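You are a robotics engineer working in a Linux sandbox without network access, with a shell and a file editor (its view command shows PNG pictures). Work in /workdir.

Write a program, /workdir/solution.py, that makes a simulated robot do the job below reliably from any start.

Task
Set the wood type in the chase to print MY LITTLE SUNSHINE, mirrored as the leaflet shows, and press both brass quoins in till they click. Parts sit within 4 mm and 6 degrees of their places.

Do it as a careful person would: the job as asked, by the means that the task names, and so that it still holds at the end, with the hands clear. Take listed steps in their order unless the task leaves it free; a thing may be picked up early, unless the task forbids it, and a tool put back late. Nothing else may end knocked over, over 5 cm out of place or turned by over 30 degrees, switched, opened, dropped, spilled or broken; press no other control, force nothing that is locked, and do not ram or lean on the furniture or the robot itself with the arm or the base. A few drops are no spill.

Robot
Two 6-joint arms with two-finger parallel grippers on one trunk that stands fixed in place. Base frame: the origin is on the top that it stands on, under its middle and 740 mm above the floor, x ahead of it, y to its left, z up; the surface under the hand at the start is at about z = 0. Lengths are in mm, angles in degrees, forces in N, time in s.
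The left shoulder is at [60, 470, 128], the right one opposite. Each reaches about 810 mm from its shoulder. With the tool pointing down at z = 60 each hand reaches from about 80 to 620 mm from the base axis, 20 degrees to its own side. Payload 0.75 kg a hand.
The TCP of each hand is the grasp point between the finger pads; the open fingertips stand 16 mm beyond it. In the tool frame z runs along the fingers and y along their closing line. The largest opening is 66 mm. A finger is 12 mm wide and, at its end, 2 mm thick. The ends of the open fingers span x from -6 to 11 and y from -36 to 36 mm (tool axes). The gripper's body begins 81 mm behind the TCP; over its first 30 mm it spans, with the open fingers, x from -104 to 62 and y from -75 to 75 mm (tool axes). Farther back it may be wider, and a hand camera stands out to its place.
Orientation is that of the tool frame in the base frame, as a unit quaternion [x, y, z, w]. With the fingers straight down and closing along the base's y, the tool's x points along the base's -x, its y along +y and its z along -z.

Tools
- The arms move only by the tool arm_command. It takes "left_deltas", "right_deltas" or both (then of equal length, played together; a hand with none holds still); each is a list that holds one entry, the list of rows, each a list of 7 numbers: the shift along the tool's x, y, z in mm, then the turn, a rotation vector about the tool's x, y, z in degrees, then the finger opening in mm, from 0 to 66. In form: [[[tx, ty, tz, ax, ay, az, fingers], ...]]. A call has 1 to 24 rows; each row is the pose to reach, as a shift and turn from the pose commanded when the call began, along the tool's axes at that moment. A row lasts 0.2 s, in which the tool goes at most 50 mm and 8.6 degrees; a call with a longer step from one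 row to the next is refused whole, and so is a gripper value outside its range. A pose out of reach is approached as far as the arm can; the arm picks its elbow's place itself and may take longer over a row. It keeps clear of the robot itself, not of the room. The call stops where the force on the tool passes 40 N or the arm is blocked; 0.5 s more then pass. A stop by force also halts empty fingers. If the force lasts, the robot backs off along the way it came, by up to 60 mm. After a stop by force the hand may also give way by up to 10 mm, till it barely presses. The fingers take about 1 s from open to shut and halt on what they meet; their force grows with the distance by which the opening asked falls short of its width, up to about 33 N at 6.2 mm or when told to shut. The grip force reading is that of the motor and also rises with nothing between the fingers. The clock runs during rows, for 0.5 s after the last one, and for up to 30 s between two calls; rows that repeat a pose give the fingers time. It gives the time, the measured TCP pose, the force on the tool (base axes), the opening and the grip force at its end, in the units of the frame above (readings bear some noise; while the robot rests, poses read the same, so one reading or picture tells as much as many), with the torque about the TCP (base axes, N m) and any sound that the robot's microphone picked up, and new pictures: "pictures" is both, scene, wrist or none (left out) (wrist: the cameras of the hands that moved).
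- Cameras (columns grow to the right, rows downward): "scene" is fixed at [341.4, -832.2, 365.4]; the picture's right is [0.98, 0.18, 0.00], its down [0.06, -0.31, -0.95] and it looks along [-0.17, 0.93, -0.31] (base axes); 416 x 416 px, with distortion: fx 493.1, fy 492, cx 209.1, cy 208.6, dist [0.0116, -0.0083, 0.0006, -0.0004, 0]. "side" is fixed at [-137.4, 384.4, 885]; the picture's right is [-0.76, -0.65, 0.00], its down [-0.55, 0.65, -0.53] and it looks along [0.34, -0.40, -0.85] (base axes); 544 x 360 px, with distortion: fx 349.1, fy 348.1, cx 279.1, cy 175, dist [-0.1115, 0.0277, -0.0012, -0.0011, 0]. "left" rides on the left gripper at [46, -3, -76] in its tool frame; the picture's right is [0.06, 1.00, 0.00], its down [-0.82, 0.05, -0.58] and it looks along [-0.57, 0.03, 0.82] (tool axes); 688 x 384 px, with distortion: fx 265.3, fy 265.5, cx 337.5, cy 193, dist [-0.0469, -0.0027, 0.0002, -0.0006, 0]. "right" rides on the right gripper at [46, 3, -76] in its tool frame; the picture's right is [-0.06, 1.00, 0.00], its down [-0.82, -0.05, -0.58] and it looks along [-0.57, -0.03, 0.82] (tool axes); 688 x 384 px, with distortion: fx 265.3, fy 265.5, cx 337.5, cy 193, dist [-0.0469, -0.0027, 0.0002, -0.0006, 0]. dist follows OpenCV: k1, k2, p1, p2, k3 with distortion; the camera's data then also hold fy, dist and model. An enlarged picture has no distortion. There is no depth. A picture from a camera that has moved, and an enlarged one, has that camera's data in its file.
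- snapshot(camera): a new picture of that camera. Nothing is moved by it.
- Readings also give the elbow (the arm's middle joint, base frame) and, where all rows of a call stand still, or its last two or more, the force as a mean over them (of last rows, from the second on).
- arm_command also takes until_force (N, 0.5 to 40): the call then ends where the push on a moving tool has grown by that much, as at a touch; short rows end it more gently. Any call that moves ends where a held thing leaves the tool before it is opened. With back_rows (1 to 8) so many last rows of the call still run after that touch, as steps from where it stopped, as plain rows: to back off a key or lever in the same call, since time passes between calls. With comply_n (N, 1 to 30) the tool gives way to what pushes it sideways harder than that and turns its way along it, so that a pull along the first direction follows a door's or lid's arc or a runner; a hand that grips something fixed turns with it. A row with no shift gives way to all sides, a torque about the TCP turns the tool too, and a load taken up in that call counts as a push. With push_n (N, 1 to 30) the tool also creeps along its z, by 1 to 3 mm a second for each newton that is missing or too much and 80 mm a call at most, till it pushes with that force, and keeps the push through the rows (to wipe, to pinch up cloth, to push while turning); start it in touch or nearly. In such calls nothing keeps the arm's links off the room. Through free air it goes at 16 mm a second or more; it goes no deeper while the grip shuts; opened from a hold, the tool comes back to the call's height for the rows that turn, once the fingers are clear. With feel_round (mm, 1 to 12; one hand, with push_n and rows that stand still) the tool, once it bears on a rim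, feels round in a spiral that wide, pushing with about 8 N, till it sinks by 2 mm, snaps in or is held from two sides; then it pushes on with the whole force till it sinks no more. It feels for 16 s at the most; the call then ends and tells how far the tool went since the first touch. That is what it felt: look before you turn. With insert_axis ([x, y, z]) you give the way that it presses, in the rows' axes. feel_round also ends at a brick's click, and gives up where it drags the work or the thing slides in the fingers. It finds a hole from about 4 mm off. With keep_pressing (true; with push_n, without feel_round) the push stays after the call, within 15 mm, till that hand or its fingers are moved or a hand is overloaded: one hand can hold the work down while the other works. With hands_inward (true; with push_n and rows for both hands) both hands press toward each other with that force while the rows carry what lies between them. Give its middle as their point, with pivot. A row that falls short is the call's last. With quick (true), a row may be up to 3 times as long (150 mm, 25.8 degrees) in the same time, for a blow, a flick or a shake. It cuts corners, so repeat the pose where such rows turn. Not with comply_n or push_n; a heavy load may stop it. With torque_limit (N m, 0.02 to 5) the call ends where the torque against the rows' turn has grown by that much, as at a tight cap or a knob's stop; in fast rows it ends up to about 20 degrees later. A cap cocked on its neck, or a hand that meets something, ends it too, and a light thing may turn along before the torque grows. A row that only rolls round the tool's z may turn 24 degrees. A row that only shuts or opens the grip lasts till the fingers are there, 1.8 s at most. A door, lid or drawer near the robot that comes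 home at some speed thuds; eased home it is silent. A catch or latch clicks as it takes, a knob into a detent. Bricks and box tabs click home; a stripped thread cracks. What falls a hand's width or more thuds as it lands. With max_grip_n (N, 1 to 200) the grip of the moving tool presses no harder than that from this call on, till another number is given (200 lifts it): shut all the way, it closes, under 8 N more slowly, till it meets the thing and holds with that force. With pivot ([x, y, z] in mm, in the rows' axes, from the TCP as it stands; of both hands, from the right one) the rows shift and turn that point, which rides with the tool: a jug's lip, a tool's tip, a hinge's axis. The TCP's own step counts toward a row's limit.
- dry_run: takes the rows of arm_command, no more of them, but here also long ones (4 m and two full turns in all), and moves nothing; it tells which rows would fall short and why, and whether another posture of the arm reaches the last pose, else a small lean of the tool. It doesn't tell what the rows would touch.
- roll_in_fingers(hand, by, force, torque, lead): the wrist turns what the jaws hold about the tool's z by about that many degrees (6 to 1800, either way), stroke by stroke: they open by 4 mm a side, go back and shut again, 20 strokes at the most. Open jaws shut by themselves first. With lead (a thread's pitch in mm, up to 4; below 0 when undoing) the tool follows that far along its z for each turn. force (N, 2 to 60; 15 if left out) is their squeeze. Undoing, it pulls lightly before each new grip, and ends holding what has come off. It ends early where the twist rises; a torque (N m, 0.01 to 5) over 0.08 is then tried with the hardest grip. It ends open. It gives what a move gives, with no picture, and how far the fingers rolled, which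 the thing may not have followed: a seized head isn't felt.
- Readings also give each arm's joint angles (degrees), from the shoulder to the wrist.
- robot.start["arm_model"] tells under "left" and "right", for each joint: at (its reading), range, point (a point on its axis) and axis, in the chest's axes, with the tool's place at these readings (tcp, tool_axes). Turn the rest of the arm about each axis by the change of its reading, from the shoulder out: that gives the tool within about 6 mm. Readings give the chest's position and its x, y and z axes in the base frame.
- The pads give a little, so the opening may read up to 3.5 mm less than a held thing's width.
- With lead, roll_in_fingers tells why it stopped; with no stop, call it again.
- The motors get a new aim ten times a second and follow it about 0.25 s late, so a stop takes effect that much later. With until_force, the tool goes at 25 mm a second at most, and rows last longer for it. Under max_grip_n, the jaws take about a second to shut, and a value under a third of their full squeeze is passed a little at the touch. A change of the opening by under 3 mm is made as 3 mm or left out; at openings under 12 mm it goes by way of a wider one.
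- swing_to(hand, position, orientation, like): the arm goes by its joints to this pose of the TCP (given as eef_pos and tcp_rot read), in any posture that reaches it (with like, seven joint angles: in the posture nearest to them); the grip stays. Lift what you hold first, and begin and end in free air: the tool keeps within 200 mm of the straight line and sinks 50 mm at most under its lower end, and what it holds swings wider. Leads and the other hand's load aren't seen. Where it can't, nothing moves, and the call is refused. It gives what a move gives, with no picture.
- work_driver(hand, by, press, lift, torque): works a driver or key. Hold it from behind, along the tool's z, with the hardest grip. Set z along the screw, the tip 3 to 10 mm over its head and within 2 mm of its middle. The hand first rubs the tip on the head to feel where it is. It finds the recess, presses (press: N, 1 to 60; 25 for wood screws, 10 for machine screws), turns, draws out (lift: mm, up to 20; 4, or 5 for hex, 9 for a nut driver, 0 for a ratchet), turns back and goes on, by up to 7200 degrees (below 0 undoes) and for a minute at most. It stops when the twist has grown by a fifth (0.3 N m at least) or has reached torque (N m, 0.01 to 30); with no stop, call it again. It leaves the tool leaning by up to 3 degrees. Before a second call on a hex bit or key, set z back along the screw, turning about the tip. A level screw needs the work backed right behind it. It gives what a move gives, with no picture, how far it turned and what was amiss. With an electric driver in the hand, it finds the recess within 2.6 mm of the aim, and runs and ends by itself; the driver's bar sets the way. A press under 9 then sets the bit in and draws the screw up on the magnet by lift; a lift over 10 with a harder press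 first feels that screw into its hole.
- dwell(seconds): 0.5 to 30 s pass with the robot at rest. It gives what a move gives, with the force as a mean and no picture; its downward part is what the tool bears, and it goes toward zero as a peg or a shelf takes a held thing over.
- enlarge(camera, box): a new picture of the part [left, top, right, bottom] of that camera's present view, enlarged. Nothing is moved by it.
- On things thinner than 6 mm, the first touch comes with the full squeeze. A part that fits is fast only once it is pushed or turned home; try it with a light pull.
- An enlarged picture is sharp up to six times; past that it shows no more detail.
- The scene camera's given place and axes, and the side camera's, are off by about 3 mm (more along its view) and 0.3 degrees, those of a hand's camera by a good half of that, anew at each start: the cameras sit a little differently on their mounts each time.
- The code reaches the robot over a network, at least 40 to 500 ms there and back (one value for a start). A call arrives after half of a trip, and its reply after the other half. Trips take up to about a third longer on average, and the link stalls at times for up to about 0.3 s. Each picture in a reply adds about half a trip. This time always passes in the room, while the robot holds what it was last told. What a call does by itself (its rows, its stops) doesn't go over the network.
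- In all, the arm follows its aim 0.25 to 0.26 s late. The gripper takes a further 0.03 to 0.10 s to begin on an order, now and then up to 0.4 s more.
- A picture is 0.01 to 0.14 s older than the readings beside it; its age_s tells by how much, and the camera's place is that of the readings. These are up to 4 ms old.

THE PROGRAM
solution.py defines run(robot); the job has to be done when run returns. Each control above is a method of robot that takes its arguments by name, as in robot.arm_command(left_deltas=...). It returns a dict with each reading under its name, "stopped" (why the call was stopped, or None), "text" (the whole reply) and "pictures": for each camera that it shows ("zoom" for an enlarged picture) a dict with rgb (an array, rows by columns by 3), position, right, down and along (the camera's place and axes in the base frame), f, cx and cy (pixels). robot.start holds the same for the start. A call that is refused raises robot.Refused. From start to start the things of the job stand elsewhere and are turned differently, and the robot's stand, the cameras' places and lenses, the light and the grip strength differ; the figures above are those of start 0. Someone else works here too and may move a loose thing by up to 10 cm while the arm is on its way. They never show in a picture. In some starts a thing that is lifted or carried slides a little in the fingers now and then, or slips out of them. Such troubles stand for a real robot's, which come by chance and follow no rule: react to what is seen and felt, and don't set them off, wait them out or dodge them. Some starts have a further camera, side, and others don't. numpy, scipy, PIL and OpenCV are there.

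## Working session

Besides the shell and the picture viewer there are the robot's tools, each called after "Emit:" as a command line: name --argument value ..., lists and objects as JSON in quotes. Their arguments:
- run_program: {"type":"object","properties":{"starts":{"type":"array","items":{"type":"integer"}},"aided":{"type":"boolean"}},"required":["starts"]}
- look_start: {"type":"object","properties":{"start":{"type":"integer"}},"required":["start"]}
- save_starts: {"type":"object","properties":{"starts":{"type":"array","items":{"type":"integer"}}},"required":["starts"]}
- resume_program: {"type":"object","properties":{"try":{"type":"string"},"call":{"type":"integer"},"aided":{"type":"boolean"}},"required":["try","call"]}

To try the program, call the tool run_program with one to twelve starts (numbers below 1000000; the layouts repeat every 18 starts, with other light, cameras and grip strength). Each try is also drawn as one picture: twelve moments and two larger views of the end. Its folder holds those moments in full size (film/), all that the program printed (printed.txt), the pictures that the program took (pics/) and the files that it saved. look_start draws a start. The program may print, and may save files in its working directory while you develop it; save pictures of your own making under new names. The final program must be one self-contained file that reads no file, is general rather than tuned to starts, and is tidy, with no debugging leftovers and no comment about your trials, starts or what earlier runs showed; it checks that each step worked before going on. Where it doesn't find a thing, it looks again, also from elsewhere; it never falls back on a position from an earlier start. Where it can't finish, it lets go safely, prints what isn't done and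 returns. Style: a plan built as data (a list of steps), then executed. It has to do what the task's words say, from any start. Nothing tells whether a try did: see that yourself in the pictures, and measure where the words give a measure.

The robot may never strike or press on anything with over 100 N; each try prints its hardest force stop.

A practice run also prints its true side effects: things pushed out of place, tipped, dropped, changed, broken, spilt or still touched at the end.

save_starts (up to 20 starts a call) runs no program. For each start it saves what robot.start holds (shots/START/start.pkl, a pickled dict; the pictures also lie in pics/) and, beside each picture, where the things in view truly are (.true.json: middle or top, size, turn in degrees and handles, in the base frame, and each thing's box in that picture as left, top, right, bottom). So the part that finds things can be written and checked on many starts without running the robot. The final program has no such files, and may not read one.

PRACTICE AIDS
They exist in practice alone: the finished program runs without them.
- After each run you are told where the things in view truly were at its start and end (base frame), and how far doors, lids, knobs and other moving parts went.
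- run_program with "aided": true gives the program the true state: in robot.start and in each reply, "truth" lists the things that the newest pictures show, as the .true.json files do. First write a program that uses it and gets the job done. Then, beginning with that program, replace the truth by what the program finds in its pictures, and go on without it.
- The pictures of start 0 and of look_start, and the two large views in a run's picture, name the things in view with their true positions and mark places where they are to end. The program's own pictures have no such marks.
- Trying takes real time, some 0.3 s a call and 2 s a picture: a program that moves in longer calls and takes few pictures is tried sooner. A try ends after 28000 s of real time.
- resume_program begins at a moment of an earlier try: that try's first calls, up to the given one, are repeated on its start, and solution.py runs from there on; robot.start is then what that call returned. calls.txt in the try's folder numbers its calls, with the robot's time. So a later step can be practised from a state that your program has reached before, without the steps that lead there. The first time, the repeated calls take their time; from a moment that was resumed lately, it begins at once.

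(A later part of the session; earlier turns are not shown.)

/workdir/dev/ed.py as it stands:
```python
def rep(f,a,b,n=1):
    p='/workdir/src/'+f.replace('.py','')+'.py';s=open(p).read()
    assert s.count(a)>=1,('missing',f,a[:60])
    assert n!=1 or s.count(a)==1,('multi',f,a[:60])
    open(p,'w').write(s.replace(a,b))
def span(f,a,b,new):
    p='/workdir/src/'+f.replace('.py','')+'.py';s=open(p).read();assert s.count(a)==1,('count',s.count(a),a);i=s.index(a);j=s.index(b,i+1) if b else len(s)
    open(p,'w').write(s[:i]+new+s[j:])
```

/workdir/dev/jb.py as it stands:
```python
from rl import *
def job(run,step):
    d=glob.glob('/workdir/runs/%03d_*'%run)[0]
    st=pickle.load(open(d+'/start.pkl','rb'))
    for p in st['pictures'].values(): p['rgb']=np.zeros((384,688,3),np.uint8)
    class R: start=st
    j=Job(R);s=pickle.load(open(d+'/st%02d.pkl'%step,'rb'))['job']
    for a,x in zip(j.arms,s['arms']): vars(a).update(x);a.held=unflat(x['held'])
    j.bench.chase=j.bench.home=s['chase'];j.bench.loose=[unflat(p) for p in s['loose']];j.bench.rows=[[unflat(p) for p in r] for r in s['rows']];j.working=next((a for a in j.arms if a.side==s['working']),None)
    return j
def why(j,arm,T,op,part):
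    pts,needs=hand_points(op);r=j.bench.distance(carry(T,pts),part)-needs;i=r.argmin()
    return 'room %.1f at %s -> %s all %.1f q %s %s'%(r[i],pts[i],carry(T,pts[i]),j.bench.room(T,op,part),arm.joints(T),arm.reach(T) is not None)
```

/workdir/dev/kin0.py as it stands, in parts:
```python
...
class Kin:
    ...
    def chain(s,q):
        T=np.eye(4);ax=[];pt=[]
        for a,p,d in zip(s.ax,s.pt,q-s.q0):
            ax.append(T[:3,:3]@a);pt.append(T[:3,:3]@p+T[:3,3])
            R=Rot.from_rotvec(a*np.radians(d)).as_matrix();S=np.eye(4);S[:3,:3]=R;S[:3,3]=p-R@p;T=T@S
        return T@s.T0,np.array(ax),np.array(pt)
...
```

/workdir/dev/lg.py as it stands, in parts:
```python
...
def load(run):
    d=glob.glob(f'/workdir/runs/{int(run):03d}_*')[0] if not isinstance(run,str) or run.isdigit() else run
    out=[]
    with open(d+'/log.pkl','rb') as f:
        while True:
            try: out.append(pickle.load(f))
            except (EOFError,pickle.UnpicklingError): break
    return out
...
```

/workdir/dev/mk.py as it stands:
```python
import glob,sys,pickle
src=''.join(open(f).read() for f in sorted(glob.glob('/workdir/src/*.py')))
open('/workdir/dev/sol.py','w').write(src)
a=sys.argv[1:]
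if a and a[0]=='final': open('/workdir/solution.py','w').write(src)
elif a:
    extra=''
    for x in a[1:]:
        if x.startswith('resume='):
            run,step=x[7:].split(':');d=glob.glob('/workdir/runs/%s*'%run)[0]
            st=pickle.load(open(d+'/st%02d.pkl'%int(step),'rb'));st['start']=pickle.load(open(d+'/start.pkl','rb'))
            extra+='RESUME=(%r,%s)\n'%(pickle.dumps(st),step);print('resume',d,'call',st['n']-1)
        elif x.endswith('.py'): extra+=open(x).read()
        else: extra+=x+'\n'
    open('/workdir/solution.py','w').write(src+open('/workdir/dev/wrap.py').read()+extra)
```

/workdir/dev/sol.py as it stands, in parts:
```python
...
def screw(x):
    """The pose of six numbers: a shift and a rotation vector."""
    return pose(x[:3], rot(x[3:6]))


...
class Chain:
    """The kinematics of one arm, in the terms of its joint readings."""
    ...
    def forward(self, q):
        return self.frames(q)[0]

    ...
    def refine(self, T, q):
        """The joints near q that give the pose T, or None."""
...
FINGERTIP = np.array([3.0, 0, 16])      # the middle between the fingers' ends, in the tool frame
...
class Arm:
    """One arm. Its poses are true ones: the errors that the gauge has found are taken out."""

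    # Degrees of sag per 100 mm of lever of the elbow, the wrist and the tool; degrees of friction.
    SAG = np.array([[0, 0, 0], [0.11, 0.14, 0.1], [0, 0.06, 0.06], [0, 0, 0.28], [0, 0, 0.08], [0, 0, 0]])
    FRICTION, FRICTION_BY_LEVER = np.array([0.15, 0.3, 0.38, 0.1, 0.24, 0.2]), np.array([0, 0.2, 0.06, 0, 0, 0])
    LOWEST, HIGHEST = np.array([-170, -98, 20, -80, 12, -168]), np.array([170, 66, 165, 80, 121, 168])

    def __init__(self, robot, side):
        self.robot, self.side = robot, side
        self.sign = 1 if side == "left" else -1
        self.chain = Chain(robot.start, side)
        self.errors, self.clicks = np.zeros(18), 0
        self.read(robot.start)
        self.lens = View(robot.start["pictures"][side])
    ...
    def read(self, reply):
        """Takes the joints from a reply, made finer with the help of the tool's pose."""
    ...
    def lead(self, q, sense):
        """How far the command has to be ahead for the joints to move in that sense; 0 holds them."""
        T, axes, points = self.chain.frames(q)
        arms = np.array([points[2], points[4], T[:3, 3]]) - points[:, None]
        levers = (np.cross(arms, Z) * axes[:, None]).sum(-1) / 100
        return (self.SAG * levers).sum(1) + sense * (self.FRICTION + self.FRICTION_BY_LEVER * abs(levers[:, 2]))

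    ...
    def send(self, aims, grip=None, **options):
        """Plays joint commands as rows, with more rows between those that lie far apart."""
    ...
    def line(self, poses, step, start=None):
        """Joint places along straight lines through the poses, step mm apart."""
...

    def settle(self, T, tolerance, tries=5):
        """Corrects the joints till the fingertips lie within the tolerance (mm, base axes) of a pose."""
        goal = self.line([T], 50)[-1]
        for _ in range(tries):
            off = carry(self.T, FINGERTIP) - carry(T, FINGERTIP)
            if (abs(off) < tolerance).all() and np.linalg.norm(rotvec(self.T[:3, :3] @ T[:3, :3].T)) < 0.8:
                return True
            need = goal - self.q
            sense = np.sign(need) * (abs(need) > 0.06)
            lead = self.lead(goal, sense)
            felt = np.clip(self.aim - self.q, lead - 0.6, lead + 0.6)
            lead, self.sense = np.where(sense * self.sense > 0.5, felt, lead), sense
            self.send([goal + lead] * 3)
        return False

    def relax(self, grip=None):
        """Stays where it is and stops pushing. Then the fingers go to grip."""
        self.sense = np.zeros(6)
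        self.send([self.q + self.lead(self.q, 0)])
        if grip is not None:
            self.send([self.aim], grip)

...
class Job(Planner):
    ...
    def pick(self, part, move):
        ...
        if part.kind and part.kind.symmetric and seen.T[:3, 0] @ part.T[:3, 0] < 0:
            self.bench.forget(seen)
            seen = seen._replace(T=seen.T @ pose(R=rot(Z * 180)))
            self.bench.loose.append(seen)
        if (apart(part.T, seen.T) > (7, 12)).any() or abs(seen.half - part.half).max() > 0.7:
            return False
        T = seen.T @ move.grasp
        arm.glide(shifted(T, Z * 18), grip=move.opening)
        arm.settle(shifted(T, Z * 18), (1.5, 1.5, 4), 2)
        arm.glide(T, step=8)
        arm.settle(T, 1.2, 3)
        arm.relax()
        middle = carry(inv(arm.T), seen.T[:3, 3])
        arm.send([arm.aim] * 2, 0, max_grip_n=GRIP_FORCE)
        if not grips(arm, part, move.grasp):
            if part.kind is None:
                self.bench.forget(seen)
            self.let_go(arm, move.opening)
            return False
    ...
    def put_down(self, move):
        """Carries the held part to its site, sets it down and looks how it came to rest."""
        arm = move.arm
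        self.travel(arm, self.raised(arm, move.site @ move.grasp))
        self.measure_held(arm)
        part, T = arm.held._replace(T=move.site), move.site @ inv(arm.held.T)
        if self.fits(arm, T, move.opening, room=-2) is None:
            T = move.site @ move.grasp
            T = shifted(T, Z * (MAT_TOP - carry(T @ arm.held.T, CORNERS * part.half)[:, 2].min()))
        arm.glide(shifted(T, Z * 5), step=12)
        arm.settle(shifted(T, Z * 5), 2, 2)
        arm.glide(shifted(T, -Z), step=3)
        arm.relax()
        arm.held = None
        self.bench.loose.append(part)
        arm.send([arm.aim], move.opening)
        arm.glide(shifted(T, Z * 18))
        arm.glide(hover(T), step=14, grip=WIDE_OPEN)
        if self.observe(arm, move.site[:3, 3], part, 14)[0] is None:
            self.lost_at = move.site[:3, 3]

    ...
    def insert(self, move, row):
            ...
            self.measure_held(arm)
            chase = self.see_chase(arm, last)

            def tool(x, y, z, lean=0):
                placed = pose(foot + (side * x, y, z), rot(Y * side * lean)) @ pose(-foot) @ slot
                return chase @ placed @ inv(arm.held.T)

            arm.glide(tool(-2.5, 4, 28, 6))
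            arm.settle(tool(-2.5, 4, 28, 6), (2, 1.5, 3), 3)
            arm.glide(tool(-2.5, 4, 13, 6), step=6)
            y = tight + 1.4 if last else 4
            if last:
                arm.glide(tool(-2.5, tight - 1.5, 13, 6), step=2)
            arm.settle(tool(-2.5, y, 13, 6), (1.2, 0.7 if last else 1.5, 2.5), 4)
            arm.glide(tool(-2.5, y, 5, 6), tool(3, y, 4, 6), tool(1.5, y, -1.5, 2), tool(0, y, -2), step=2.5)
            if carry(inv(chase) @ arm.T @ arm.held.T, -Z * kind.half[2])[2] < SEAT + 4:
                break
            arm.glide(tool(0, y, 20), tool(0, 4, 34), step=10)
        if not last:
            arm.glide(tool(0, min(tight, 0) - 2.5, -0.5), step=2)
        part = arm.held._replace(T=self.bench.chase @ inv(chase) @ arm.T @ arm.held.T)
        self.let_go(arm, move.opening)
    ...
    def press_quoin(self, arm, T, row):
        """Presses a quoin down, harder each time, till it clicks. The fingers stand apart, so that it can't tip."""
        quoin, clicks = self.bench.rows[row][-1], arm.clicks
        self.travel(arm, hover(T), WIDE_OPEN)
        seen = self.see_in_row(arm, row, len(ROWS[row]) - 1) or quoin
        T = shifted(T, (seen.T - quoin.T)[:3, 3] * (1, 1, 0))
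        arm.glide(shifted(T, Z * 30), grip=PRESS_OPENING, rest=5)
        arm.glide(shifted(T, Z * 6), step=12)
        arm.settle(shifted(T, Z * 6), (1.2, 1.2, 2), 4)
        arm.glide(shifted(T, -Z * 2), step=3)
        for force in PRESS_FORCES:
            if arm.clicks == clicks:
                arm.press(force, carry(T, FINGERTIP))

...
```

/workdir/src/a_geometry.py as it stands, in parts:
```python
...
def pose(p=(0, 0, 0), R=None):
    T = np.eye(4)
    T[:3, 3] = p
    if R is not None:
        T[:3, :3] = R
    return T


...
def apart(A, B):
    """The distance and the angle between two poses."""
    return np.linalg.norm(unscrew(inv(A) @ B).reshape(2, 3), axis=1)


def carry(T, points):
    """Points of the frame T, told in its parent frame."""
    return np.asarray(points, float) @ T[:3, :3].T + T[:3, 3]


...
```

```bash
cd /workdir; cat src/g_look.py; cd dev; python m6.py
```

```text
# ======================================================================================
# Getting about, and looking for the parts
# ======================================================================================

TRAVEL_HEIGHT = 48.0        # a hand and its load keep above this on their way
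TABLE_X, TABLE_Y = (-80, 580), (-470, 470)


class Unfinished(Exception):
    """A step can't be done."""


class Robot:
    """Both arms over the bench. One works while the other waits at its own side."""

    def __init__(self, robot):
        self.robot = robot
        self.arms = [Arm(robot, "right"), Arm(robot, "left")]
        self.bench = Bench(pose((300, 0, CHASE_TOP)))
        self.working = None
        self.random = np.random.default_rng(0)

    @staticmethod
    def rest_pose(arm):
        return pose((240, arm.sign * 370, 230), hand_down(0))

    def park(self):
        if self.working:
            self.travel(self.working, self.rest_pose(self.working))
            self.working = None

    def outline(self, arm, T):
        """Points on a hand at T and on its load, and the room that they need."""
        points, needs = hand_points(arm.opening)
        if arm.held:
            points = np.vstack([points, carry(arm.held.T, CORNERS * arm.held.half)])
            needs = np.r_[needs, [2] * len(CORNERS)]
        return carry(T, points), needs

    def raised(self, arm, T):
        """The pose T, raised as far as travel needs."""
        return shifted(T, Z * max(0, TRAVEL_HEIGHT - self.outline(arm, T)[0][:, 2].min()))

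    def arc(self, arm, start, goal, arch, straight):
        """Joint places from start to goal on an arch that high, and the least room along them."""
        here, there = arm.tool_pose(start)[:3, 3], arm.tool_pose(goal)[:3, 3]
        count = int(max((np.linalg.norm(there - here) + 2 * arch) / 38, abs(goal - start).max() / 8)) + 2
        path, room = [], np.inf
        for t in np.arange(1, count + 1) / count:
            q = start + t * (goal - start)
            T = arm.tool_pose(q)
            wanted = here + t * (there - here) + Z * arch * min(1, 4 * t, 4 - 4 * t)
            T[:3, 3] = wanted if straight else np.r_[T[:2, 3], wanted[2]]
            q = arm.joints(T, q)
            if q is None or q[2] < 8 or q[4] > 124 or arm.leeway(q) < min(0, arm.leeway(start)):
                return None, -np.inf
            path.append(q)
            if t < 1:
                points, needs = self.outline(arm, T)
                room = min(room, (self.bench.distance(points) - needs).min())
        return path, room

    def route(self, arm, start, goal):
        """The lowest way from start to goal that has ample room, else the roomiest; None if none has any."""
        best, most = None, -1.0
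        for arch, straight in itertools.product((0, 25, 70, 140), (True, False)):
            path, room = self.arc(arm, start, goal, arch, straight)
            if room > most:
                best, most = path, room
            if room > 8:
                break
        return best

    def travel(self, arm, T, grip=None):
        """Takes a hand to a pose in free air, directly or by way of a place above the mat."""
        if self.working is not arm:
            self.park()
            self.working = arm
        goal = arm.joints(T)
        if goal is None:
            raise Stopped("out of reach")
        path = self.route(arm, arm.q, goal)
        for x, y, roll in itertools.product((250, 170), (220, 120), (arm.q[5], goal[5])):
            if path is None:
                via = np.r_[arm.joints(pose((x, arm.sign * y, 170), hand_down(0)))[:5], roll]
                legs = self.route(arm, arm.q, via), self.route(arm, via, goal)
                path = sum(legs, []) if all(legs) else None
        if path is None:
            raise Stopped("no way with room")
        arm.follow(path, grip, rest=3)

    def look_from(self, arm, T):
        """Takes the open hand to a pose. False if it didn't get there."""
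        try:
            self.travel(arm, T, WIDE_OPEN)
        except Stopped:
            self.working.recover()
            return False
        return True

    def fits(self, arm, T, opening=WIDE_OPEN, without=None, room=0.0):
        """The joints for a pose that the arm reaches and that has room for the hand, or None."""
        if np.linalg.norm(carry(T, arm.chain.wrist) - arm.chain.shoulder) > arm.chain.span:
            return None
        return arm.reach(T) if self.bench.room(T, opening, without) > room else None

    def effort(self, arm, q):
        """About the seconds that it takes an arm to get to these joints."""
        return abs(q - arm.q).max() / 40 + 3 * (self.working not in (None, arm))

    def look_over(self, point, height=75):
        """Brings a hand camera above a point, from another side each time. Gives the arm that is there."""
        options = []
        for arm, yaw in itertools.product(self.arms, range(-90, 181, 90)):
            T = pose(point - hand_down(yaw) @ (-10, 0, height), hand_down(yaw))
            q = self.fits(arm, T, room=10) if arm.sign * T[1, 3] > -140 else None
            if q is not None:
                options.append((self.effort(arm, q), arm, T))
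        for _, arm, T in sorted(options, key=lambda option: option[0]):
            if self.look_from(arm, T):
                yield arm

    # ---------------------------------------------------------------- the chase as gauge

    def find_chase(self):
        for x, y in ((190, 60), (110, 160), (280, 120), (190, 200)):
            for arm in self.arms:
                arm.swing(arm.joints(pose((x, arm.sign * y, 250), hand_down(0, 10))))
                self.working = arm
                self.robot.dwell(seconds=0.5)
                seen = sight_chase(arm.snapshot())
                if seen:
                    return on_table(seen.T)
                arm.swing(arm.joints(self.rest_pose(arm)))
        raise Unfinished("the chase wasn't found")

    def gauge_poses(self, arm, count):
        """Postures, as unlike as may be, from which the hand camera sees the chase."""
        options = []
        corners = carry(self.bench.chase, grid(np.linspace(-50, 50, 3), np.linspace(-105, 105, 7), 0).reshape(-1, 3))
        stances = itertools.product(range(-135, 181, 45), (-30, 0, 25), (-25, 0, 25), (130, 230))
        for yaw, toward, aside, distance in stances:
            R = rot(X * toward * arm.sign) @ rot(Y * aside) @ hand_down(yaw)
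            T = pose(self.bench.chase[:3, 3] - R @ [-0.12 * distance, 0, distance], R)
            if arm.sign * T[1, 3] > -90 and arm.expect(T).shows(corners).mean() > 0.7:
                q = self.fits(arm, T, room=50)
                if q is not None and q[2] > 35:
                    options.append((q, T))
        joints = np.array([q for q, _ in options]) / [15, 15, 20, 25, 25, 110]
        chosen = [int(np.linalg.norm(joints - joints.mean(0), axis=1).argmin())]
        while len(chosen) < min(count, len(options)):
            chosen.append(int(np.linalg.norm(joints[:, None] - joints[chosen], axis=-1).min(1).argmax()))
        return [options[i][1] for i in sorted(chosen, key=lambda i: joints[i, 5])]

    def calibrate(self):
        """Finds the chase, and learns from pictures of it where both hands truly are."""
        for arm in self.arms:
            arm.swing(arm.joints(self.rest_pose(arm)))
        self.bench = Bench(self.find_chase())
        gauge = Gauge(self.arms, self.bench.chase)
        for count in (10, 16):
            for arm in sorted(self.arms, key=lambda arm: arm is not self.working):
                for T in self.gauge_poses(arm, count):
                    if self.look_from(arm, T):
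                        view = arm.snapshot()
                        seen = sight_chase(view)
                        if seen:
                            gauge.add(arm, view, seen)
            misfits = gauge.solve()
            self.bench = Bench(gauge.chase)
            agreeing = [record[0] for record, misfit in zip(gauge.records, misfits) if misfit < 1.5]
            if min(agreeing.count(arm) for arm in self.arms) >= 7:
                return
        raise Unfinished("the pictures of the chase don't agree")

    # ---------------------------------------------------------------- the parts

    def observe(self, arm, point, known=None, reach=10):
        """Enlarges a place and notes the part that is there. It replaces the known one, if one is given."""
        bench, view = self.bench, arm.zoom(point, 2 * reach + 50)
        view.blockers = [box for box in bench.blockers(point, 60, known) if np.linalg.norm(box[0][:3, 3] - point) > 14]
        part = read_part(view, point, reach, bench.levels(point))
        if part and part.kind is None and np.linalg.norm((part.T[:3, 3] - point)[:2]) > 0.6 * reach:
            again = read_part(view, part.T[:3, 3], 8, bench.levels(part.T[:3, 3]))
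            part = again if again and (again.kind or again.share > part.share) else part
        if known and known.kind and not (part and part.kind is known.kind):
            again = same_part(view, known, reach)
            part = again if again and stands_up_to(again, part) else part
        elif known and part and part.kind is None:
            part = same_box(known, part) or part
        bench.forget(known)
        if part is None or any(overlap(part, other) for other in sum(bench.rows, [])):
            return None, view
        part = rested(view, part, bench.levels(part.T[:3, 3]))
        if part.kind is None and any(other.kind and overlap(part, other) for other in bench.loose):
            return None, view
        bench.loose = [other for other in bench.loose if not overlap(part, other)] + [part]
        return part, view

    def scan(self, arm, doubt):
        """Examines all that may be a part in the hand camera's view.

        With a doubt of 1 the chase is searched too, with 2 also the parts that have a name."""
        bench, view = self.bench, arm.snapshot()
        points = grid(np.arange(*TABLE_X, 1.5), np.arange(*TABLE_Y, 1.5), 15)
        free = bench.may_hold_parts(points) & (unit(view.eye - points)[..., 2] > 0.55)
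        free[free] = view.shows(points[free], 0.025)
        if not free.any():
            return
        rows, columns = (slice(max(at.min() - 10, 0), at.max() + 10) for at in free.nonzero())
        points, free = points[rows, columns], free[rows, columns]
        terms, tried = corner_terms(view, points), np.zeros(free.shape, bool)
        explained = [part_box(part) for part in sum(bench.rows, []) + bench.loose * (doubt < 2) if part.kind]
        explained += [bench.chase_box()] * (doubt < 1) + POST
        for _ in range(25):
            for T, half in explained:
                free &= ~box_hides(T, half + 3, view.eye, view.eye + 1.2 * (points - view.eye))
            explained, corners = [], corner_map(terms, free)
            corners[tried | (corners < cv2.dilate(corners, np.ones((7, 7))))] = 0
            best = np.unravel_index(corners.argmax(), corners.shape)
            if corners[best] < 0.18:
                break
            tried |= np.linalg.norm(points - points[best], axis=-1) < 14
            if view.shows(points[best] + 11 * CORNERS).mean() > 0.7:
                part, _ = self.observe(arm, points[best], reach=16)
                explained = [part_box(part)] if part else []

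    def survey(self, done, near=None, doubt=0):
        """Looks over the table, the mat first, or only around a point, till done() says so."""
        cells = grid(np.arange(*TABLE_X, 25), np.arange(*TABLE_Y, 25), 15).reshape(-1, 3)
        cells = cells[self.bench.may_hold_parts(cells)]
        if near is None:
            wanted = np.exp(-np.maximum(self.bench.beyond_mat(cells), 0) / 120)
        else:
            wanted = np.exp(-(np.linalg.norm(cells - near, axis=1) / 110) ** 2) * 4
        options = []
        for x, y, yaw in itertools.product(np.arange(-10, 480, 70) + 70 * self.random.random(),
                                           np.arange(-20, 400, 90) + 40 * self.random.random(), range(-90, 181, 90)):
            for arm in self.arms:
                T = pose((x, arm.sign * y, 150), hand_down(yaw, 10))
                q = self.fits(arm, T, room=15)
                if q is not None:
                    view = arm.expect(T)
                    view.blockers = POST
                    seen = view.shows(cells[:, None] + 16 * CORNERS[1::2]).all(1)
                    options.append((arm, T, q, seen & (unit(view.eye - cells)[:, 2] > 0.66)))
        while options and not done():
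            merits = [wanted[seen].sum() / (6 + self.effort(arm, q)) for arm, _, q, seen in options]
            arm, T, _, seen = options.pop(np.argmax(merits))
            if wanted[seen].sum() < 1.5:
                break
            if self.look_from(arm, T):
                wanted[seen] = 0
                self.scan(arm, doubt)

    def side_view(self, box, sides, used):
        """An arm, a pose and a new line of sight that show some of these sides of a box; or None."""
        middle, options, choices = box.T[:3, 3], [], []
        for heading, height in itertools.product(range(0, 360, 30), (42, 58)):
            way = rot(Z * heading) @ rot(Y * -height) @ X
            gain = sum(np.clip((way @ side - 0.3) / 0.3, 0, 1) for side in sides)
            if gain > 0.3 and all(angle(way, other) > 15 for other in used):
                for arm, pitch, aside, distance in itertools.product(self.arms, (0, -20), (0, -40, 40), (200, 160)):
                    R = hand_down(heading + 180 + aside, pitch)
                    options.append((gain, arm, pose(middle + distance * way - R @ arm.mount[:3, 3], R), way))
        blockers = self.bench.blockers(middle, 80, box) + [(self.bench.home @ LEAFLET[0], LEAFLET[1])] + POST
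        for gain, arm, T, way in sorted(options, key=lambda option: -option[0]):
            view = arm.expect(T)
            view.blockers = blockers
            if len(choices) < 30 and arm.sign * T[1, 3] > -120:
                q = self.fits(arm, T, room=12) if view.shows(carry(box.T, CORNERS * box.half)).mean() > 0.8 else None
                if q is not None:
                    choices.append((gain / (6 + self.effort(arm, q)), (arm, T, way)))
        return max(choices, key=lambda choice: choice[0], default=(0, None))[1]

    def identify(self, box):
        """Looks at the sides of a box till its marks show. Gives what is there, and whether all sides are bare."""
        up = upward(box.T)
        sides = [box.T[:3, :3] @ side for side in SIDES if side @ up == 0]
        used = []
        while sides and len(used) < 7 and (choice := self.side_view(box, sides, used)):
            arm, T, way = choice
            used.append(way)
            if self.look_from(arm, T):
                box, view = self.observe(arm, box.T[:3, 3], box)
                if box is None or box.kind:
                    return box, False
                sides = [side for side in sides if not is_bare(view, box, side)]
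        return box, not sides
023_start37 28 z>2: 1 z<-2: 0 max z -1.7 3.2 xy>2: 0
023_start41 26 z>2: 1 z<-2: 1 max z -5.8 4.7 xy>2: 0
023_start49 34 z>2: 1 z<-2: 2 max z -2.4 4.1 xy>2: 0
023_start53 42 z>2: 0 z<-2: 0 max z -1.5 1.6 xy>2: 1
024_start42 24 z>2: 2 z<-2: 2 max z -4.3 3.9 xy>2: 2
024_start46 28 z>2: 1 z<-2: 1 max z -4.0 7.1 xy>2: 0
024_start51 25 z>2: 1 z<-2: 1 max z -2.1 3.3 xy>2: 1
024_start53 28 z>2: 0 z<-2: 0 max z -1.1 1.2 xy>2: 0
025_start54 30 z>2: 5 z<-2: 0 max z -1.8 6.2 xy>2: 5
025_start56 30 z>2: 4 z<-2: 2 max z -4.0 6.4 xy>2: 3
025_start62 28 z>2: 3 z<-2: 1 max z -2.2 2.4 xy>2: 1
025_start63 36 z>2: 2 z<-2: 0 max z -0.9 2.6 xy>2: 0
025_start65 29 z>2: 3 z<-2: 0 max z -1.4 5.1 xy>2: 1
025_start66 31 z>2: 2 z<-2: 3 max z -5.3 4.4 xy>2: 0
766 moved [-0.55  2.87  4.35  0.23 -6.5   2.31] felt-sag [-0.    1.12  0.1   0.04 -0.11  0.31]
767 moved [ 0.18 -0.34 -0.44 -0.22  0.08  0.3 ] felt-sag [ 0.12 -1.12 -0.55  0.06  0.29  0.12]
768 moved [ 0.    1.61  1.63  0.3  -2.69 -0.61] felt-sag [ 0.04  1.1   0.35 -0.05 -0.2   0.21]
769 moved [-0.04 -0.24 -0.69 -0.03  0.64  0.3 ] felt-sag [ 0.01 -1.23 -0.05 -0.22 -0.36  0.31]
770 moved [ 0.03  0.34  0.58 -0.28 -0.44  0.4 ] felt-sag [-0.03  1.    0.47 -0.06 -0.4   0.03]
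771 moved [-0.03 -0.28 -0.81  0.19 -0.02 -0.49] felt-sag [ 0.01 -1.3   0.19  0.07 -0.51  0.  ]
772 moved [ 0.01  0.01 -0.1   0.02  0.09  0.  ] felt-sag [-0.02 -0.03  0.14 -0.01 -0.12 -0.  ]
fric [0.15 1.3  0.55 0.1  0.24 0.2 ] q [51.1  34.02 75.9   0.51 70.48 83.41]
795 moved [ 0.27  2.64  5.11 -0.11 -7.9   0.3 ] felt-sag [ 0.01  1.18  0.   -0.19  0.18 -0.05]
796 moved [-0.15  0.02 -0.56 -0.17  0.41 -0.49] felt-sag [-0.15  0.01 -0.52 -0.1   0.26  0.04]
797 moved [-0.    1.64  1.67 -0.01 -2.88  0.29] felt-sag [-0.14  1.02  0.33  0.13 -0.28  0.15]
798 moved [-0.04 -0.23 -0.48  0.28 -0.02 -0.  ] felt-sag [ 0.04 -1.06 -0.26 -0.09 -0.01 -0.05]
799 moved [ 0.03  0.36  0.69 -0.28  0.01  0.1 ] felt-sag [ 0.01  0.89  0.12 -0.   -0.02 -0.15]
800 moved [-0.02 -0.47 -0.94  0.29  0.26 -0.2 ] felt-sag [ 0.03 -0.95 -0.01 -0.1  -0.28 -0.15]
801 moved [ 0.02  0.   -0.05 -0.08  0.03  0.  ] felt-sag [-0.02 -0.    0.05  0.08 -0.03 -0.  ]
fric [0.15 1.16 0.54 0.1  0.24 0.2 ] q [ 73.32  21.    95.54   0.51  64.03 -12.59]
1182 moved [-1.68  7.07 -6.19  0.5  -2.39 -2.  ] felt-sag [ 0.08  0.39  0.64 -0.84 -0.27  0.7 ]
1183 moved [ 0.01 -0.94  0.62 -0.71  0.23  0.39] felt-sag [ 0.37 -1.85  1.26 -0.74 -0.26  0.71]
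1184 moved [ 0.11 -0.26  0.61  0.5  -0.2   0.8 ] felt-sag [ 0.48 -1.86  1.24 -0.54 -0.3   0.38]
1185 moved [-0.03  2.36  0.19 -2.99 -1.33  2.8 ] felt-sag [ 0.3   0.96  0.96 -0.85 -0.26  0.8 ]
1186 moved [ 0.21 -0.1   0.   -0.9   0.32  0.71] felt-sag [ 0.23 -2.1   1.29 -0.54 -0.34  0.66]
1187 moved [-0.33 -0.79  0.44  1.09 -0.02 -1.11] felt-sag [ 0.12 -1.83  1.12 -0.83 -0.56  0.8 ]
1188 moved [ 0.08  1.09 -0.67 -0.8  -0.6   1.2 ] felt-sag [ 0.34  0.77 -0.04 -0.24 -0.27  0.  ]
1189 moved [-0.15  0.03 -0.06  0.01  0.02 -0.1 ] felt-sag [ 0.15 -0.04  0.08 -0.04 -0.03  0.14]
fric [0.15 1.59 0.61 0.1  0.24 0.2 ] q [ 64.75  44.35  74.86 -56.09  27.73  78.8 ]
```

```bash
cd /workdir/dev; cat jb.py | head -40; grep -n "settle" ../runs/025_start54/trace.txt | sed -n 1,12p; sed -n 1,200p wrap.py
```

```text
from rl import *
def job(run,step):
    d=glob.glob('/workdir/runs/%03d_*'%run)[0]
    st=pickle.load(open(d+'/start.pkl','rb'))
    for p in st['pictures'].values(): p['rgb']=np.zeros((384,688,3),np.uint8)
    class R: start=st
    j=Job(R);s=pickle.load(open(d+'/st%02d.pkl'%step,'rb'))['job']
    for a,x in zip(j.arms,s['arms']): vars(a).update(x);a.held=unflat(x['held'])
    j.bench.chase=j.bench.home=s['chase'];j.bench.loose=[unflat(p) for p in s['loose']];j.bench.rows=[[unflat(p) for p in r] for r in s['rows']];j.working=next((a for a in j.arms if a.side==s['working']),None)
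    return j
def why(j,arm,T,op,part):
    pts,needs=hand_points(op);r=j.bench.distance(carry(T,pts),part)-needs;i=r.argmin()
    return 'room %.1f at %s -> %s all %.1f q %s %s'%(r[i],pts[i],carry(T,pts[i]),j.bench.room(T,op,part),arm.joints(T),arm.reach(T) is not None)
78: 133  262.0    settle T[ 286.6 -279.    53.5] (1.5 1.5 4) 2 -> False off[ 0.2 -1.2 -0.9] 
80: 136  266.4    settle T[ 286.6 -279.    35.5] 1.2 3 -> True off[-0.9 -0.8 -0.7] 
87: 144  277.3    settle T[219.3 -93.7  66.9] (2 1.5 3) 3 -> True off[ 0.2 -1.4 -1. ] 
89: 147  281.7    settle T[219.2 -93.7  51.9] (1.2 1.5 2.5) 4 -> True off[-0.3  0.6  0.7] 
102: 157  303.1    settle T[383.3 105.2  53.2] (1.5 1.5 4) 2 -> True off[-0.5  0.5 -2.8] 
104: 161  308.7    settle T[383.3 105.2  35.2] 1.2 3 -> False off[ 2.4 -1.7  2.2] 
111: 168  319.1    settle T[219.  -66.7  70.3] (2 1.5 3) 3 -> True off[ 0.3  0.3 -1.8] 
113: 170  322.2    settle T[218.8 -66.8  55.3] (1.2 1.5 2.5) 4 -> True off[-0.3  0.9 -1.9] 
130: 184  349.8    settle T[ 183.8 -333.7   49.4] (1.5 1.5 4) 2 -> True off[ 0.6  0.7 -0.1] 
132: 185  351.5    settle T[ 183.8 -333.7   31.4] 1.2 3 -> True off[-0.8 -0.1 -0.1] 
138: 191  360.1    settle T[ 163.  -213.8   39.3] 2 2 -> True off[-0.5 -0.7 -0.2] 
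147: 200  374.4    settle T[ 156.6 -207.6   53.4] (1.5 1.5 4) 2 -> True off[-1.1 -0.8 -1.8] 


# ---- development wrapper ----
import pickle, time, traceback, os, sys
np.set_printoptions(suppress=True,precision=1,linewidth=220)
class Rec:
    def __init__(s,robot,n=0): s.r=robot; s.start=robot.start; s.Refused=robot.Refused; s.n=n; s.t=0; s.f=open('log.pkl','wb'); s.put('start',{},robot.start)
    def put(s,name,kw,r):
        d={k:v for k,v in r.items() if k not in('truth',)}; d['pictures']={c:{**{k:v for k,v in p.items() if k!='rgb'},'png':cv2.imencode('.jpg',p['rgb'][:,:,::-1],[cv2.IMWRITE_JPEG_QUALITY,97,cv2.IMWRITE_JPEG_SAMPLING_FACTOR,cv2.IMWRITE_JPEG_SAMPLING_FACTOR_444])[1]} for c,p in (r.get('pictures') or {}).items()}
        s.t=r.get('t',s.t)
        pickle.dump(dict(n=s.n,name=name,kw=kw,tag='',r=d,wall=time.time()),s.f); s.f.flush(); s.n+=1
    def note(s,name,**kw): pickle.dump(dict(n=s.n-1,name=name,kw=kw,tag='',r={'pictures':{}},wall=time.time()),s.f); s.f.flush()
    def __getattr__(s,name):
        def f(**kw):
            r=getattr(s.r,name)(**kw); s.put(name,kw,r)
            if 'left_ft_force' in r: s.last=r
            if r.get('stopped'): say('STOP',r['stopped'])
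            extra=[l for l in r.get('text','').split('\n') if not l.startswith(('t:','left_','right_','chest','taken','left joints allow','right joints allow')) and name=='arm_command']
            if extra: say('TEXT',extra)
            return r
        return f
REC=None;DEPTH=[0];TRACE=None
def say(*a):
    if REC: print('%4d %6.1f'%(REC.n-1,REC.t),' '*DEPTH[0],*a,file=TRACE,flush=True)
def sh(x):
    if isinstance(x,Part): return '<%s %s tilt%.0f yaw%.0f h%s s%.2f m%.2f>'%(x.kind and x.kind.name,x.T[:3,3],angle(x.T[:3,2],Z),np.degrees(np.arctan2(x.T[1,1],x.T[0,1])),'' if x.kind else x.half*2,x.share,x.match)
    if isinstance(x,Move): return '<%s ax%s z%s o%.0f site%s>'%(x.arm.side,x.grasp[:3,1],x.grasp[:3,2],x.opening,None if x.site is None else x.site[:3,3])
    if isinstance(x,Arm): return x.side
    if isinstance(x,Kind): return x.name
    if isinstance(x,View): return 'V'
    if isinstance(x,Sighting): return '<S %s s%.2f n%d>'%(unscrew(x.T),x.share,x.count)
    if isinstance(x,np.ndarray) and x.shape==(4,4): return 'T%s'%x[:3,3]
    if isinstance(x,tuple): return '('+' '.join(map(sh,x))+')'
    if callable(x): return 'f'
    return str(x)
def flat(p): return None if p is None else (p.kind and p.kind.name,p.T,p.half,p.share,p.match)
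def trace(cls,name,enter=False,post=None):
    f=getattr(cls,name)
    def g(self,*a,**k):
        if enter: say(name,*map(sh,a))
        DEPTH[0]+=1;t0=time.process_time()
        try: r=f(self,*a,**k)
        finally: DEPTH[0]-=1
        if not enter or r is not None: say(name,*([] if enter else map(sh,a)),'->',sh(r),post(self,r,*a) if post else '','cpu%.1f'%(time.process_time()-t0) if time.process_time()-t0>1 else '')
        return r
    setattr(cls,name,g)
def state(job):
    return dict(arms=[{k:v for k,v in vars(a).items() if k not in('robot','chain','lens','held','reply')}|dict(held=flat(a.held)) for a in job.arms],chase=job.bench.chase,loose=[flat(p) for p in job.bench.loose],rows=[[flat(p) for p in r] for r in job.bench.rows],working=job.working and job.working.side)
def unflat(p): return None if p is None else Part(p[0] and KINDS[p[0]],*p[1:])
def restore(job,st):
    for a,d in zip(job.arms,st['arms']): vars(a).update(d);a.held=unflat(d['held'])
    job.bench.chase=job.bench.home=st['chase'];[setattr(a,'clicks',getattr(a,'clicks',0)) for a in job.arms];job.bench.loose=[unflat(p) for p in st['loose']];job.bench.rows=[[unflat(p) for p in r] for r in st['rows']];job.working=next((a for a in job.arms if a.side==st['working']),None)
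def hook():
    for n in ('set_part','pick','put_down','insert','identify','survey','scan','check_set','lock','lost','let_go','mend_rows','proofread','clear_hand','turn_puzzles'):
        if hasattr(Job,n): trace(Job,n,True)
    for n in ('observe','next_move','shift_move','tip_move','see_in_row','find_chase','follow_chase','astray'): trace(Job,n)
    trace(Job,'see_chase',post=lambda s,r,*a:'d%s'%unscrew(inv(s.bench.chase)@r))
    trace(Job,'measure_held',post=lambda s,r,a:sh(a.held)+' rot%s'%rotvec(a.held.T[:3,:3]@max(CUBE_TURNS,key=lambda t:np.trace(t.T@a.held.T[:3,:3])).T))
    trace(Arm,'settle',post=lambda s,r,T,*a:'off%s'%(carry(s.T,FINGERTIP)-carry(T,FINGERTIP)))
    trace(Arm,'glide',post=lambda s,r,*a:'off%s F%s w%.1f'%(carry(s.T,FINGERTIP)-carry(a[-1],FINGERTIP),np.array(REC.last[s.side+'_ft_force']),s.opening))
    trace(Arm,'press',post=lambda s,r,*a:'tip%s F%s'%(carry(s.T,FINGERTIP),REC.last[s.side+'_ft_force']))
    trace(Arm,'recover',True)
    trace(Gauge,'solve',post=lambda s,r:'\n%s\n%s\n%s'%(unscrew(s.chase),*[a.errors for a in s.arms]))
    f=Arm._view
    def v(self,p):
        r=f(self,p);REC.note('view',T=r.T,mount=r.mount,opening=r.opening,side=self.side,held=flat(self.held),job=state(JOB[0]));return r
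    Arm._view=v
JOB=[None];_init=Job.__init__
_run=run;_plan=build_plan
def run(robot):
    global REC,TRACE,build_plan
    TRACE=open('trace.txt','w')
    first=0
    if RESUME:
        saved=pickle.loads(RESUME[0]);first=RESUME[1];start=saved['start']
        for p in start['pictures'].values(): p['rgb']=np.zeros((384,688,3),np.uint8)
    REC=Rec(robot,saved['n']-1 if RESUME else 0)
    if RESUME: REC.start=start
    keep={k:v for k,v in REC.start.items() if k!='truth'};keep['pictures']={c:{**p,'rgb':None} for c,p in keep['pictures'].items() if c in('left','right')}
    pickle.dump(keep,open('start.pkl','wb'))
    hook()
    def init(self,r):
        _init(self,r);JOB[0]=self
        if RESUME: restore(self,saved['job'])
    Job.__init__=init
    def plan():
        out=[]
        for i,(t,a,args) in list(enumerate(EDIT(_plan())))[first:]:
            def step(job,*args,i=i,t=t,a=a):
                pickle.dump(dict(job=state(job),n=REC.n),open('st%02d.pkl'%i,'wb'));say('=== step',i,t,'wall %.0f'%(time.time()-T0));return a(job,*args)
            out.append((t,step,args))
        return out
    build_plan=plan
    try: _run(REC)
    except Exception: traceback.print_exc(file=TRACE);print(traceback.format_exc()[-900:])
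    say('end wall %.0f'%(time.time()-T0))
    for p in JOB[0].bench.loose: say('loose',sh(p))
T0=time.time();RESUME=None;EDIT=lambda p:p
```

```bash
cd /workdir/dev; cat > m7.py <<'E'
from jb import *
import sys
R=[]
for d in sorted(glob.glob('/workdir/runs/02[345]_*')):
    st=pickle.load(open(d+'/start.pkl','rb'))
    for p in st['pictures'].values(): p['rgb']=np.zeros((384,688,3),np.uint8)
    class Rb: start=st
    arms={s:Arm(Rb,s) for s in('left','right')};aims={s:None for s in arms}
    for e in load(d):
        if e['name']=='swing_to':
            s=e['kw']['hand'];aims[s]=np.array(e['kw']['like'])[Chain.JOINTS];arms[s].read(e['r'])
        if e['name']=='arm_command':
            s='left' if 'left_deltas' in e['kw'] else 'right';arm=arms[s];rows=np.array(e['kw'][s+'_deltas'][0])
            a0=aims[s];T=arm.chain.forward(a0)@screw(rows[-1][:6]);aim=arm.chain.refine(T,a0);q0=arm.q;arm.read(e['r'])
            if aim is None: aim=arm.q
            aims[s]=aim
            if len(rows)==3 and abs(rows[0]-rows[-1]).max()<1e-9 and abs(rows[0,:6]).max()>1e-6 and 'push_n' not in e['kw']:
                sag=arm.lead(arm.q,0);fr=arm.lead(arm.q,1)-sag
                R.append(np.array([a0-q0-sag,aim-q0-sag,arm.q-q0,fr,q0]))
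R=np.array(R);np.save('settle.npy',R);print(R.shape)
E
python m7.py; cat > m8.py <<'E'
import numpy as np,cv2
R=np.load('settle.npy');im=np.full((800,1500,3),255,np.uint8)
for j in range(6):
    x0,y0=(j%3)*500+250,(j//3)*400+200;s=90 if j in(1,) else 150
    cv2.line(im,(x0-240,y0),(x0+240,y0),(180,180,180));cv2.line(im,(x0,y0-190),(x0,y0+190),(180,180,180))
    for k in(-1,-.5,.5,1): cv2.line(im,(int(x0+k*s),y0-4),(int(x0+k*s),y0+4),(0,0,0));cv2.line(im,(x0-4,int(y0+k*s*.8)),(x0+4,int(y0+k*s*.8)),(0,0,0))
    for before,pull,moved,fr,q in R[:,:,j]:
        if abs(R[:,4,3][0])>999: continue
        if abs(pull-before)<0.02: continue
        sg=np.sign(pull);want=pull-sg*fr
        c=(0,0,255) if before*sg<-0.3*fr else (255,0,0) if before*sg>0.3*fr else (0,160,0)
        if abs(pull)>fr*0.8: cv2.circle(im,(int(x0+want*s),int(y0-moved*s*.8)),1,c,-1)
    cv2.line(im,(int(x0-1.2*s),int(y0+1.2*s*.8)),(int(x0+1.2*s),int(y0-1.2*s*.8)),(0,0,0))
    cv2.putText(im,'j%d'%j,(x0-200,y0-150),0,1,(0,0,0))
cv2.imwrite('a.png',im)
E
python m8.py
```

```text
(1636, 5, 6)
```

View /workdir/dev/a.png

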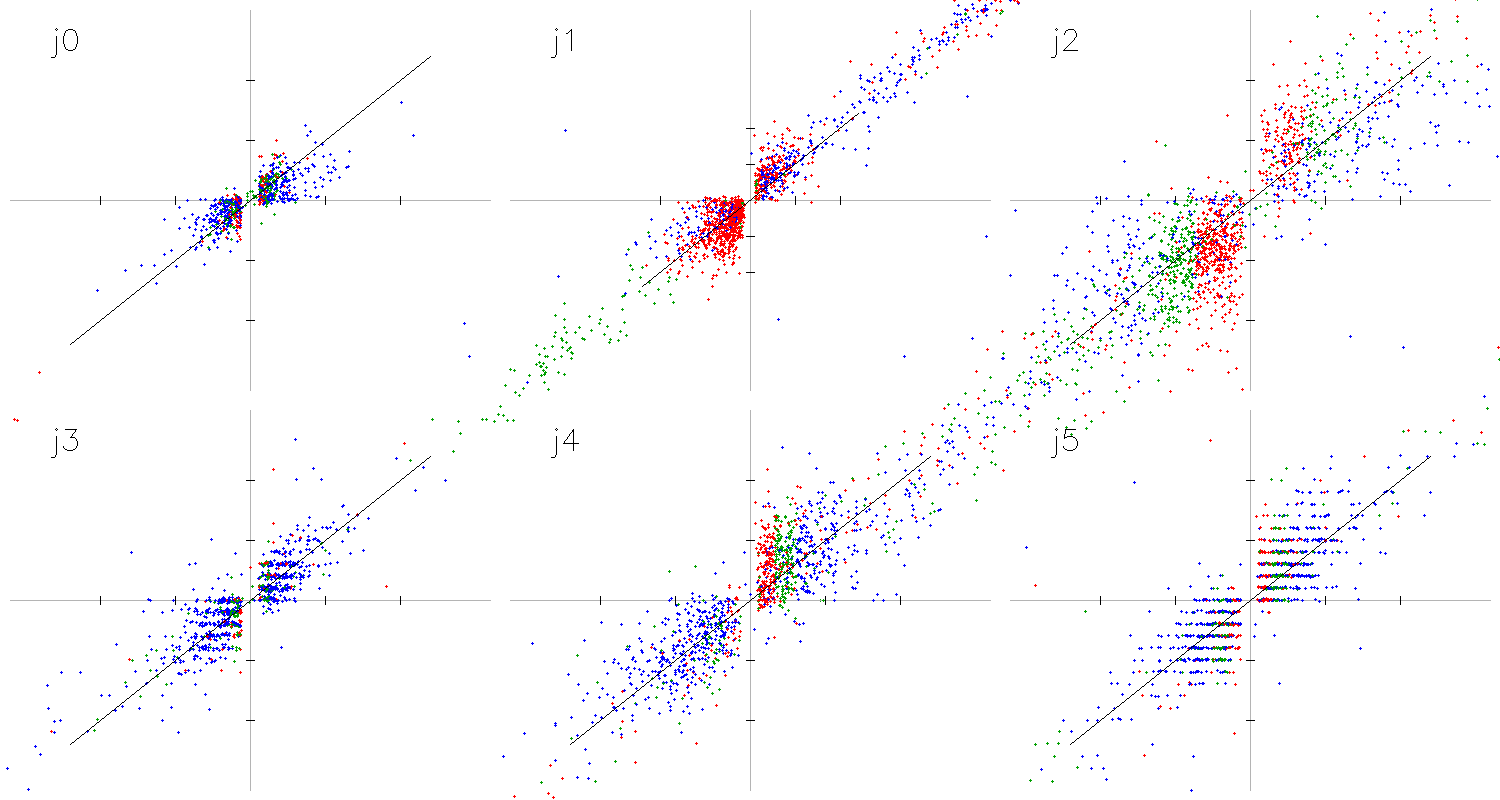

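```bash
cd /workdir/dev; cat > m9.py <<'E'
import numpy as np
np.set_printoptions(precision=2,suppress=True)
R=np.load('settle.npy')
for j in range(6):
    before,pull,moved,fr,q=R[:,:,j].T
    sg=np.sign(pull);want=pull-sg*fr;after=pull-moved
    ok=(abs(pull)>fr*.9)&(abs(want)<1.2)&(abs(moved-want)<1)&(abs(pull-before)>.02)
    for name,m in(('rev',before*sg<-.3*fr),('mid',abs(before)<=.3*fr),('same',before*sg>.3*fr)):
        m=m&ok
        if m.sum()<30: continue
        A=np.c_[sg*fr,before,want][m];y=after[m];c=np.linalg.lstsq(A,y,rcond=None)[0]
        A2=A[:,:2];c2=np.linalg.lstsq(A2,y,rcond=None)[0]
        print(j,name,m.sum(),'model err mean %.2f rms %.2f'%(((moved-want)*sg)[m].mean(),np.sqrt(((moved-want)[m]**2).mean())),'fit',c,'rms %.2f'%(y-A@c).std(),c2,'%.2f'%(y-A2@c2).std(),'stuck %.2f'%(abs(moved[m])<.05).mean())
E
python m9.py
```

```text
0 rev 132 model err mean 0.01 rms 0.10 fit [1.14 0.5  0.17] rms 0.10 [1.26 0.48] 0.10 stuck 0.36
0 mid 149 model err mean -0.02 rms 0.09 fit [ 0.93 -0.09  0.26] rms 0.09 [1.15 0.01] 0.09 stuck 0.30
0 same 399 model err mean -0.08 rms 0.15 fit [ 0.87 -0.04  0.46] rms 0.11 [0.83 0.47] 0.11 stuck 0.29
1 rev 806 model err mean 0.08 rms 0.25 fit [1.39 0.59 0.05] rms 0.21 [1.43 0.63] 0.21 stuck 0.09
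1 same 265 model err mean -0.02 rms 0.22 fit [0.35 0.55 0.15] rms 0.16 [0.33 0.62] 0.17 stuck 0.05
2 rev 590 model err mean 0.23 rms 0.34 fit [0.84 0.45 0.03] rms 0.25 [0.86 0.45] 0.25 stuck 0.04
2 mid 363 model err mean 0.07 rms 0.29 fit [ 1.02  0.28 -0.14] rms 0.28 [0.87 0.19] 0.28 stuck 0.04
2 same 308 model err mean -0.10 rms 0.34 fit [0.48 0.24 0.37] rms 0.30 [0.85 0.28] 0.32 stuck 0.09
3 rev 89 model err mean 0.07 rms 0.21 fit [0.17 0.54 0.37] rms 0.18 [0.72 0.47] 0.19 stuck 0.12
3 mid 160 model err mean 0.01 rms 0.13 fit [0.56 1.01 0.19] rms 0.13 [0.9  1.25] 0.13 stuck 0.21
3 same 649 model err mean -0.02 rms 0.18 fit [0.78 0.2  0.02] rms 0.18 [0.79 0.22] 0.18 stuck 0.16
4 rev 282 model err mean 0.13 rms 0.27 fit [0.61 0.39 0.16] rms 0.22 [0.71 0.34] 0.23 stuck 0.12
4 mid 238 model err mean 0.08 rms 0.23 fit [0.49 0.72 0.14] rms 0.21 [0.65 0.86] 0.22 stuck 0.07
4 same 612 model err mean -0.03 rms 0.25 fit [0.3  0.31 0.2 ] rms 0.23 [0.43 0.47] 0.23 stuck 0.06
5 rev 209 model err mean 0.11 rms 0.23 fit [ 0.65  0.29 -0.01] rms 0.20 [0.64 0.29] 0.20 stuck 0.16
5 mid 236 model err mean 0.09 rms 0.21 fit [0.44 0.28 0.11] rms 0.19 [0.58 0.37] 0.19 stuck 0.08
5 same 581 model err mean 0.01 rms 0.23 fit [0.58 0.17 0.05] rms 0.22 [0.6  0.21] 0.22 stuck 0.09
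```

```bash
cd /workdir/dev; cat > e6.py <<'E'
from ed import *
span('e_arm','    def settle(self','    def relax(',
'''    def settle(self, T, tolerance):
        """Corrects the joints till the fingertips lie within a tolerance (mm, base axes) of a pose.

        The joints stick and slip, so a small step is partly chance: the tolerance widens from try to try."""
        goal = self.line([T], 50)[-1]
        for slack in (1, 1, 1.2, 1.4, 1.7, 2, 2.5):
            off = abs(carry(self.T, FINGERTIP) - carry(T, FINGERTIP)) / tolerance
            if max(*off, apart(self.T, T)[1] / 0.8) < slack:
                return
            need = goal - self.q
            sense = np.sign(need) * (abs(need) > self.LEAST_STEP)
            unexplained = np.clip(self.aim - self.q - self.lead(goal, self.sense * self.CREEP), -0.8, 0.8)
            lead = self.lead(goal, sense * self.CREEP) + unexplained * np.where(sense * self.sense > 0.5, 1, 0.5)
            self.sense = sense
            self.send([goal + lead] * 3)

''')
rep('e_arm','''    LOWEST, HIGHEST''','''    # The share of the friction that holds back a small step, and the least step that is worth making.
    CREEP, LEAST_STEP = np.array([1, 0.9, 0.65, 0.7, 0.6, 0.6]), np.array([0.06, 0.09, 0.13, 0.12, 0.15, 0.2])
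    LOWEST, HIGHEST''')
rep('i_job','(1.5, 1.5, 4), 2)','(1.5, 1.5, 4))')
rep('i_job','arm.settle(T, 1.2, 3)','arm.settle(T, 1.2)')
rep('i_job','Z * 5), 2, 2)','Z * 5), 2)')
rep('i_job','(2, 1.5, 3), 3)','(2, 1.5, 3))')
rep('i_job','2.5), 4)','2.5))')
rep('i_job','(1.2, 1.2, 2), 4)','(1.2, 1.2, 2))')
E
python e6.py; grep -n "def apart" -A6 ../src/a_geometry.py; grep -n "settle" ../src/*.py; cd ..; python dev/mk.py dev
```

```text
45:def apart(A, B):
46-    """The distance and the angle between two poses."""
47-    return np.linalg.norm(unscrew(inv(A) @ B).reshape(2, 3), axis=1)
48-
49-
50-def carry(T, points):
51-    """Points of the frame T, told in its parent frame."""
../src/e_arm.py:131:    def settle(self, T, tolerance):
../src/i_job.py:158:        arm.settle(shifted(T, Z * 18), (1.5, 1.5, 4))
../src/i_job.py:160:        arm.settle(T, 1.2)
../src/i_job.py:206:        arm.settle(shifted(T, Z * 5), 2)
../src/i_job.py:264:            arm.settle(tool(-2.5, 4, 28, 6), (2, 1.5, 3))
../src/i_job.py:269:            arm.settle(tool(-2.5, y, 13, 6), (1.2, 0.7 if last else 1.5, 2.5))
../src/i_job.py:383:        arm.settle(shifted(T, Z * 6), (1.2, 1.2, 2))
```

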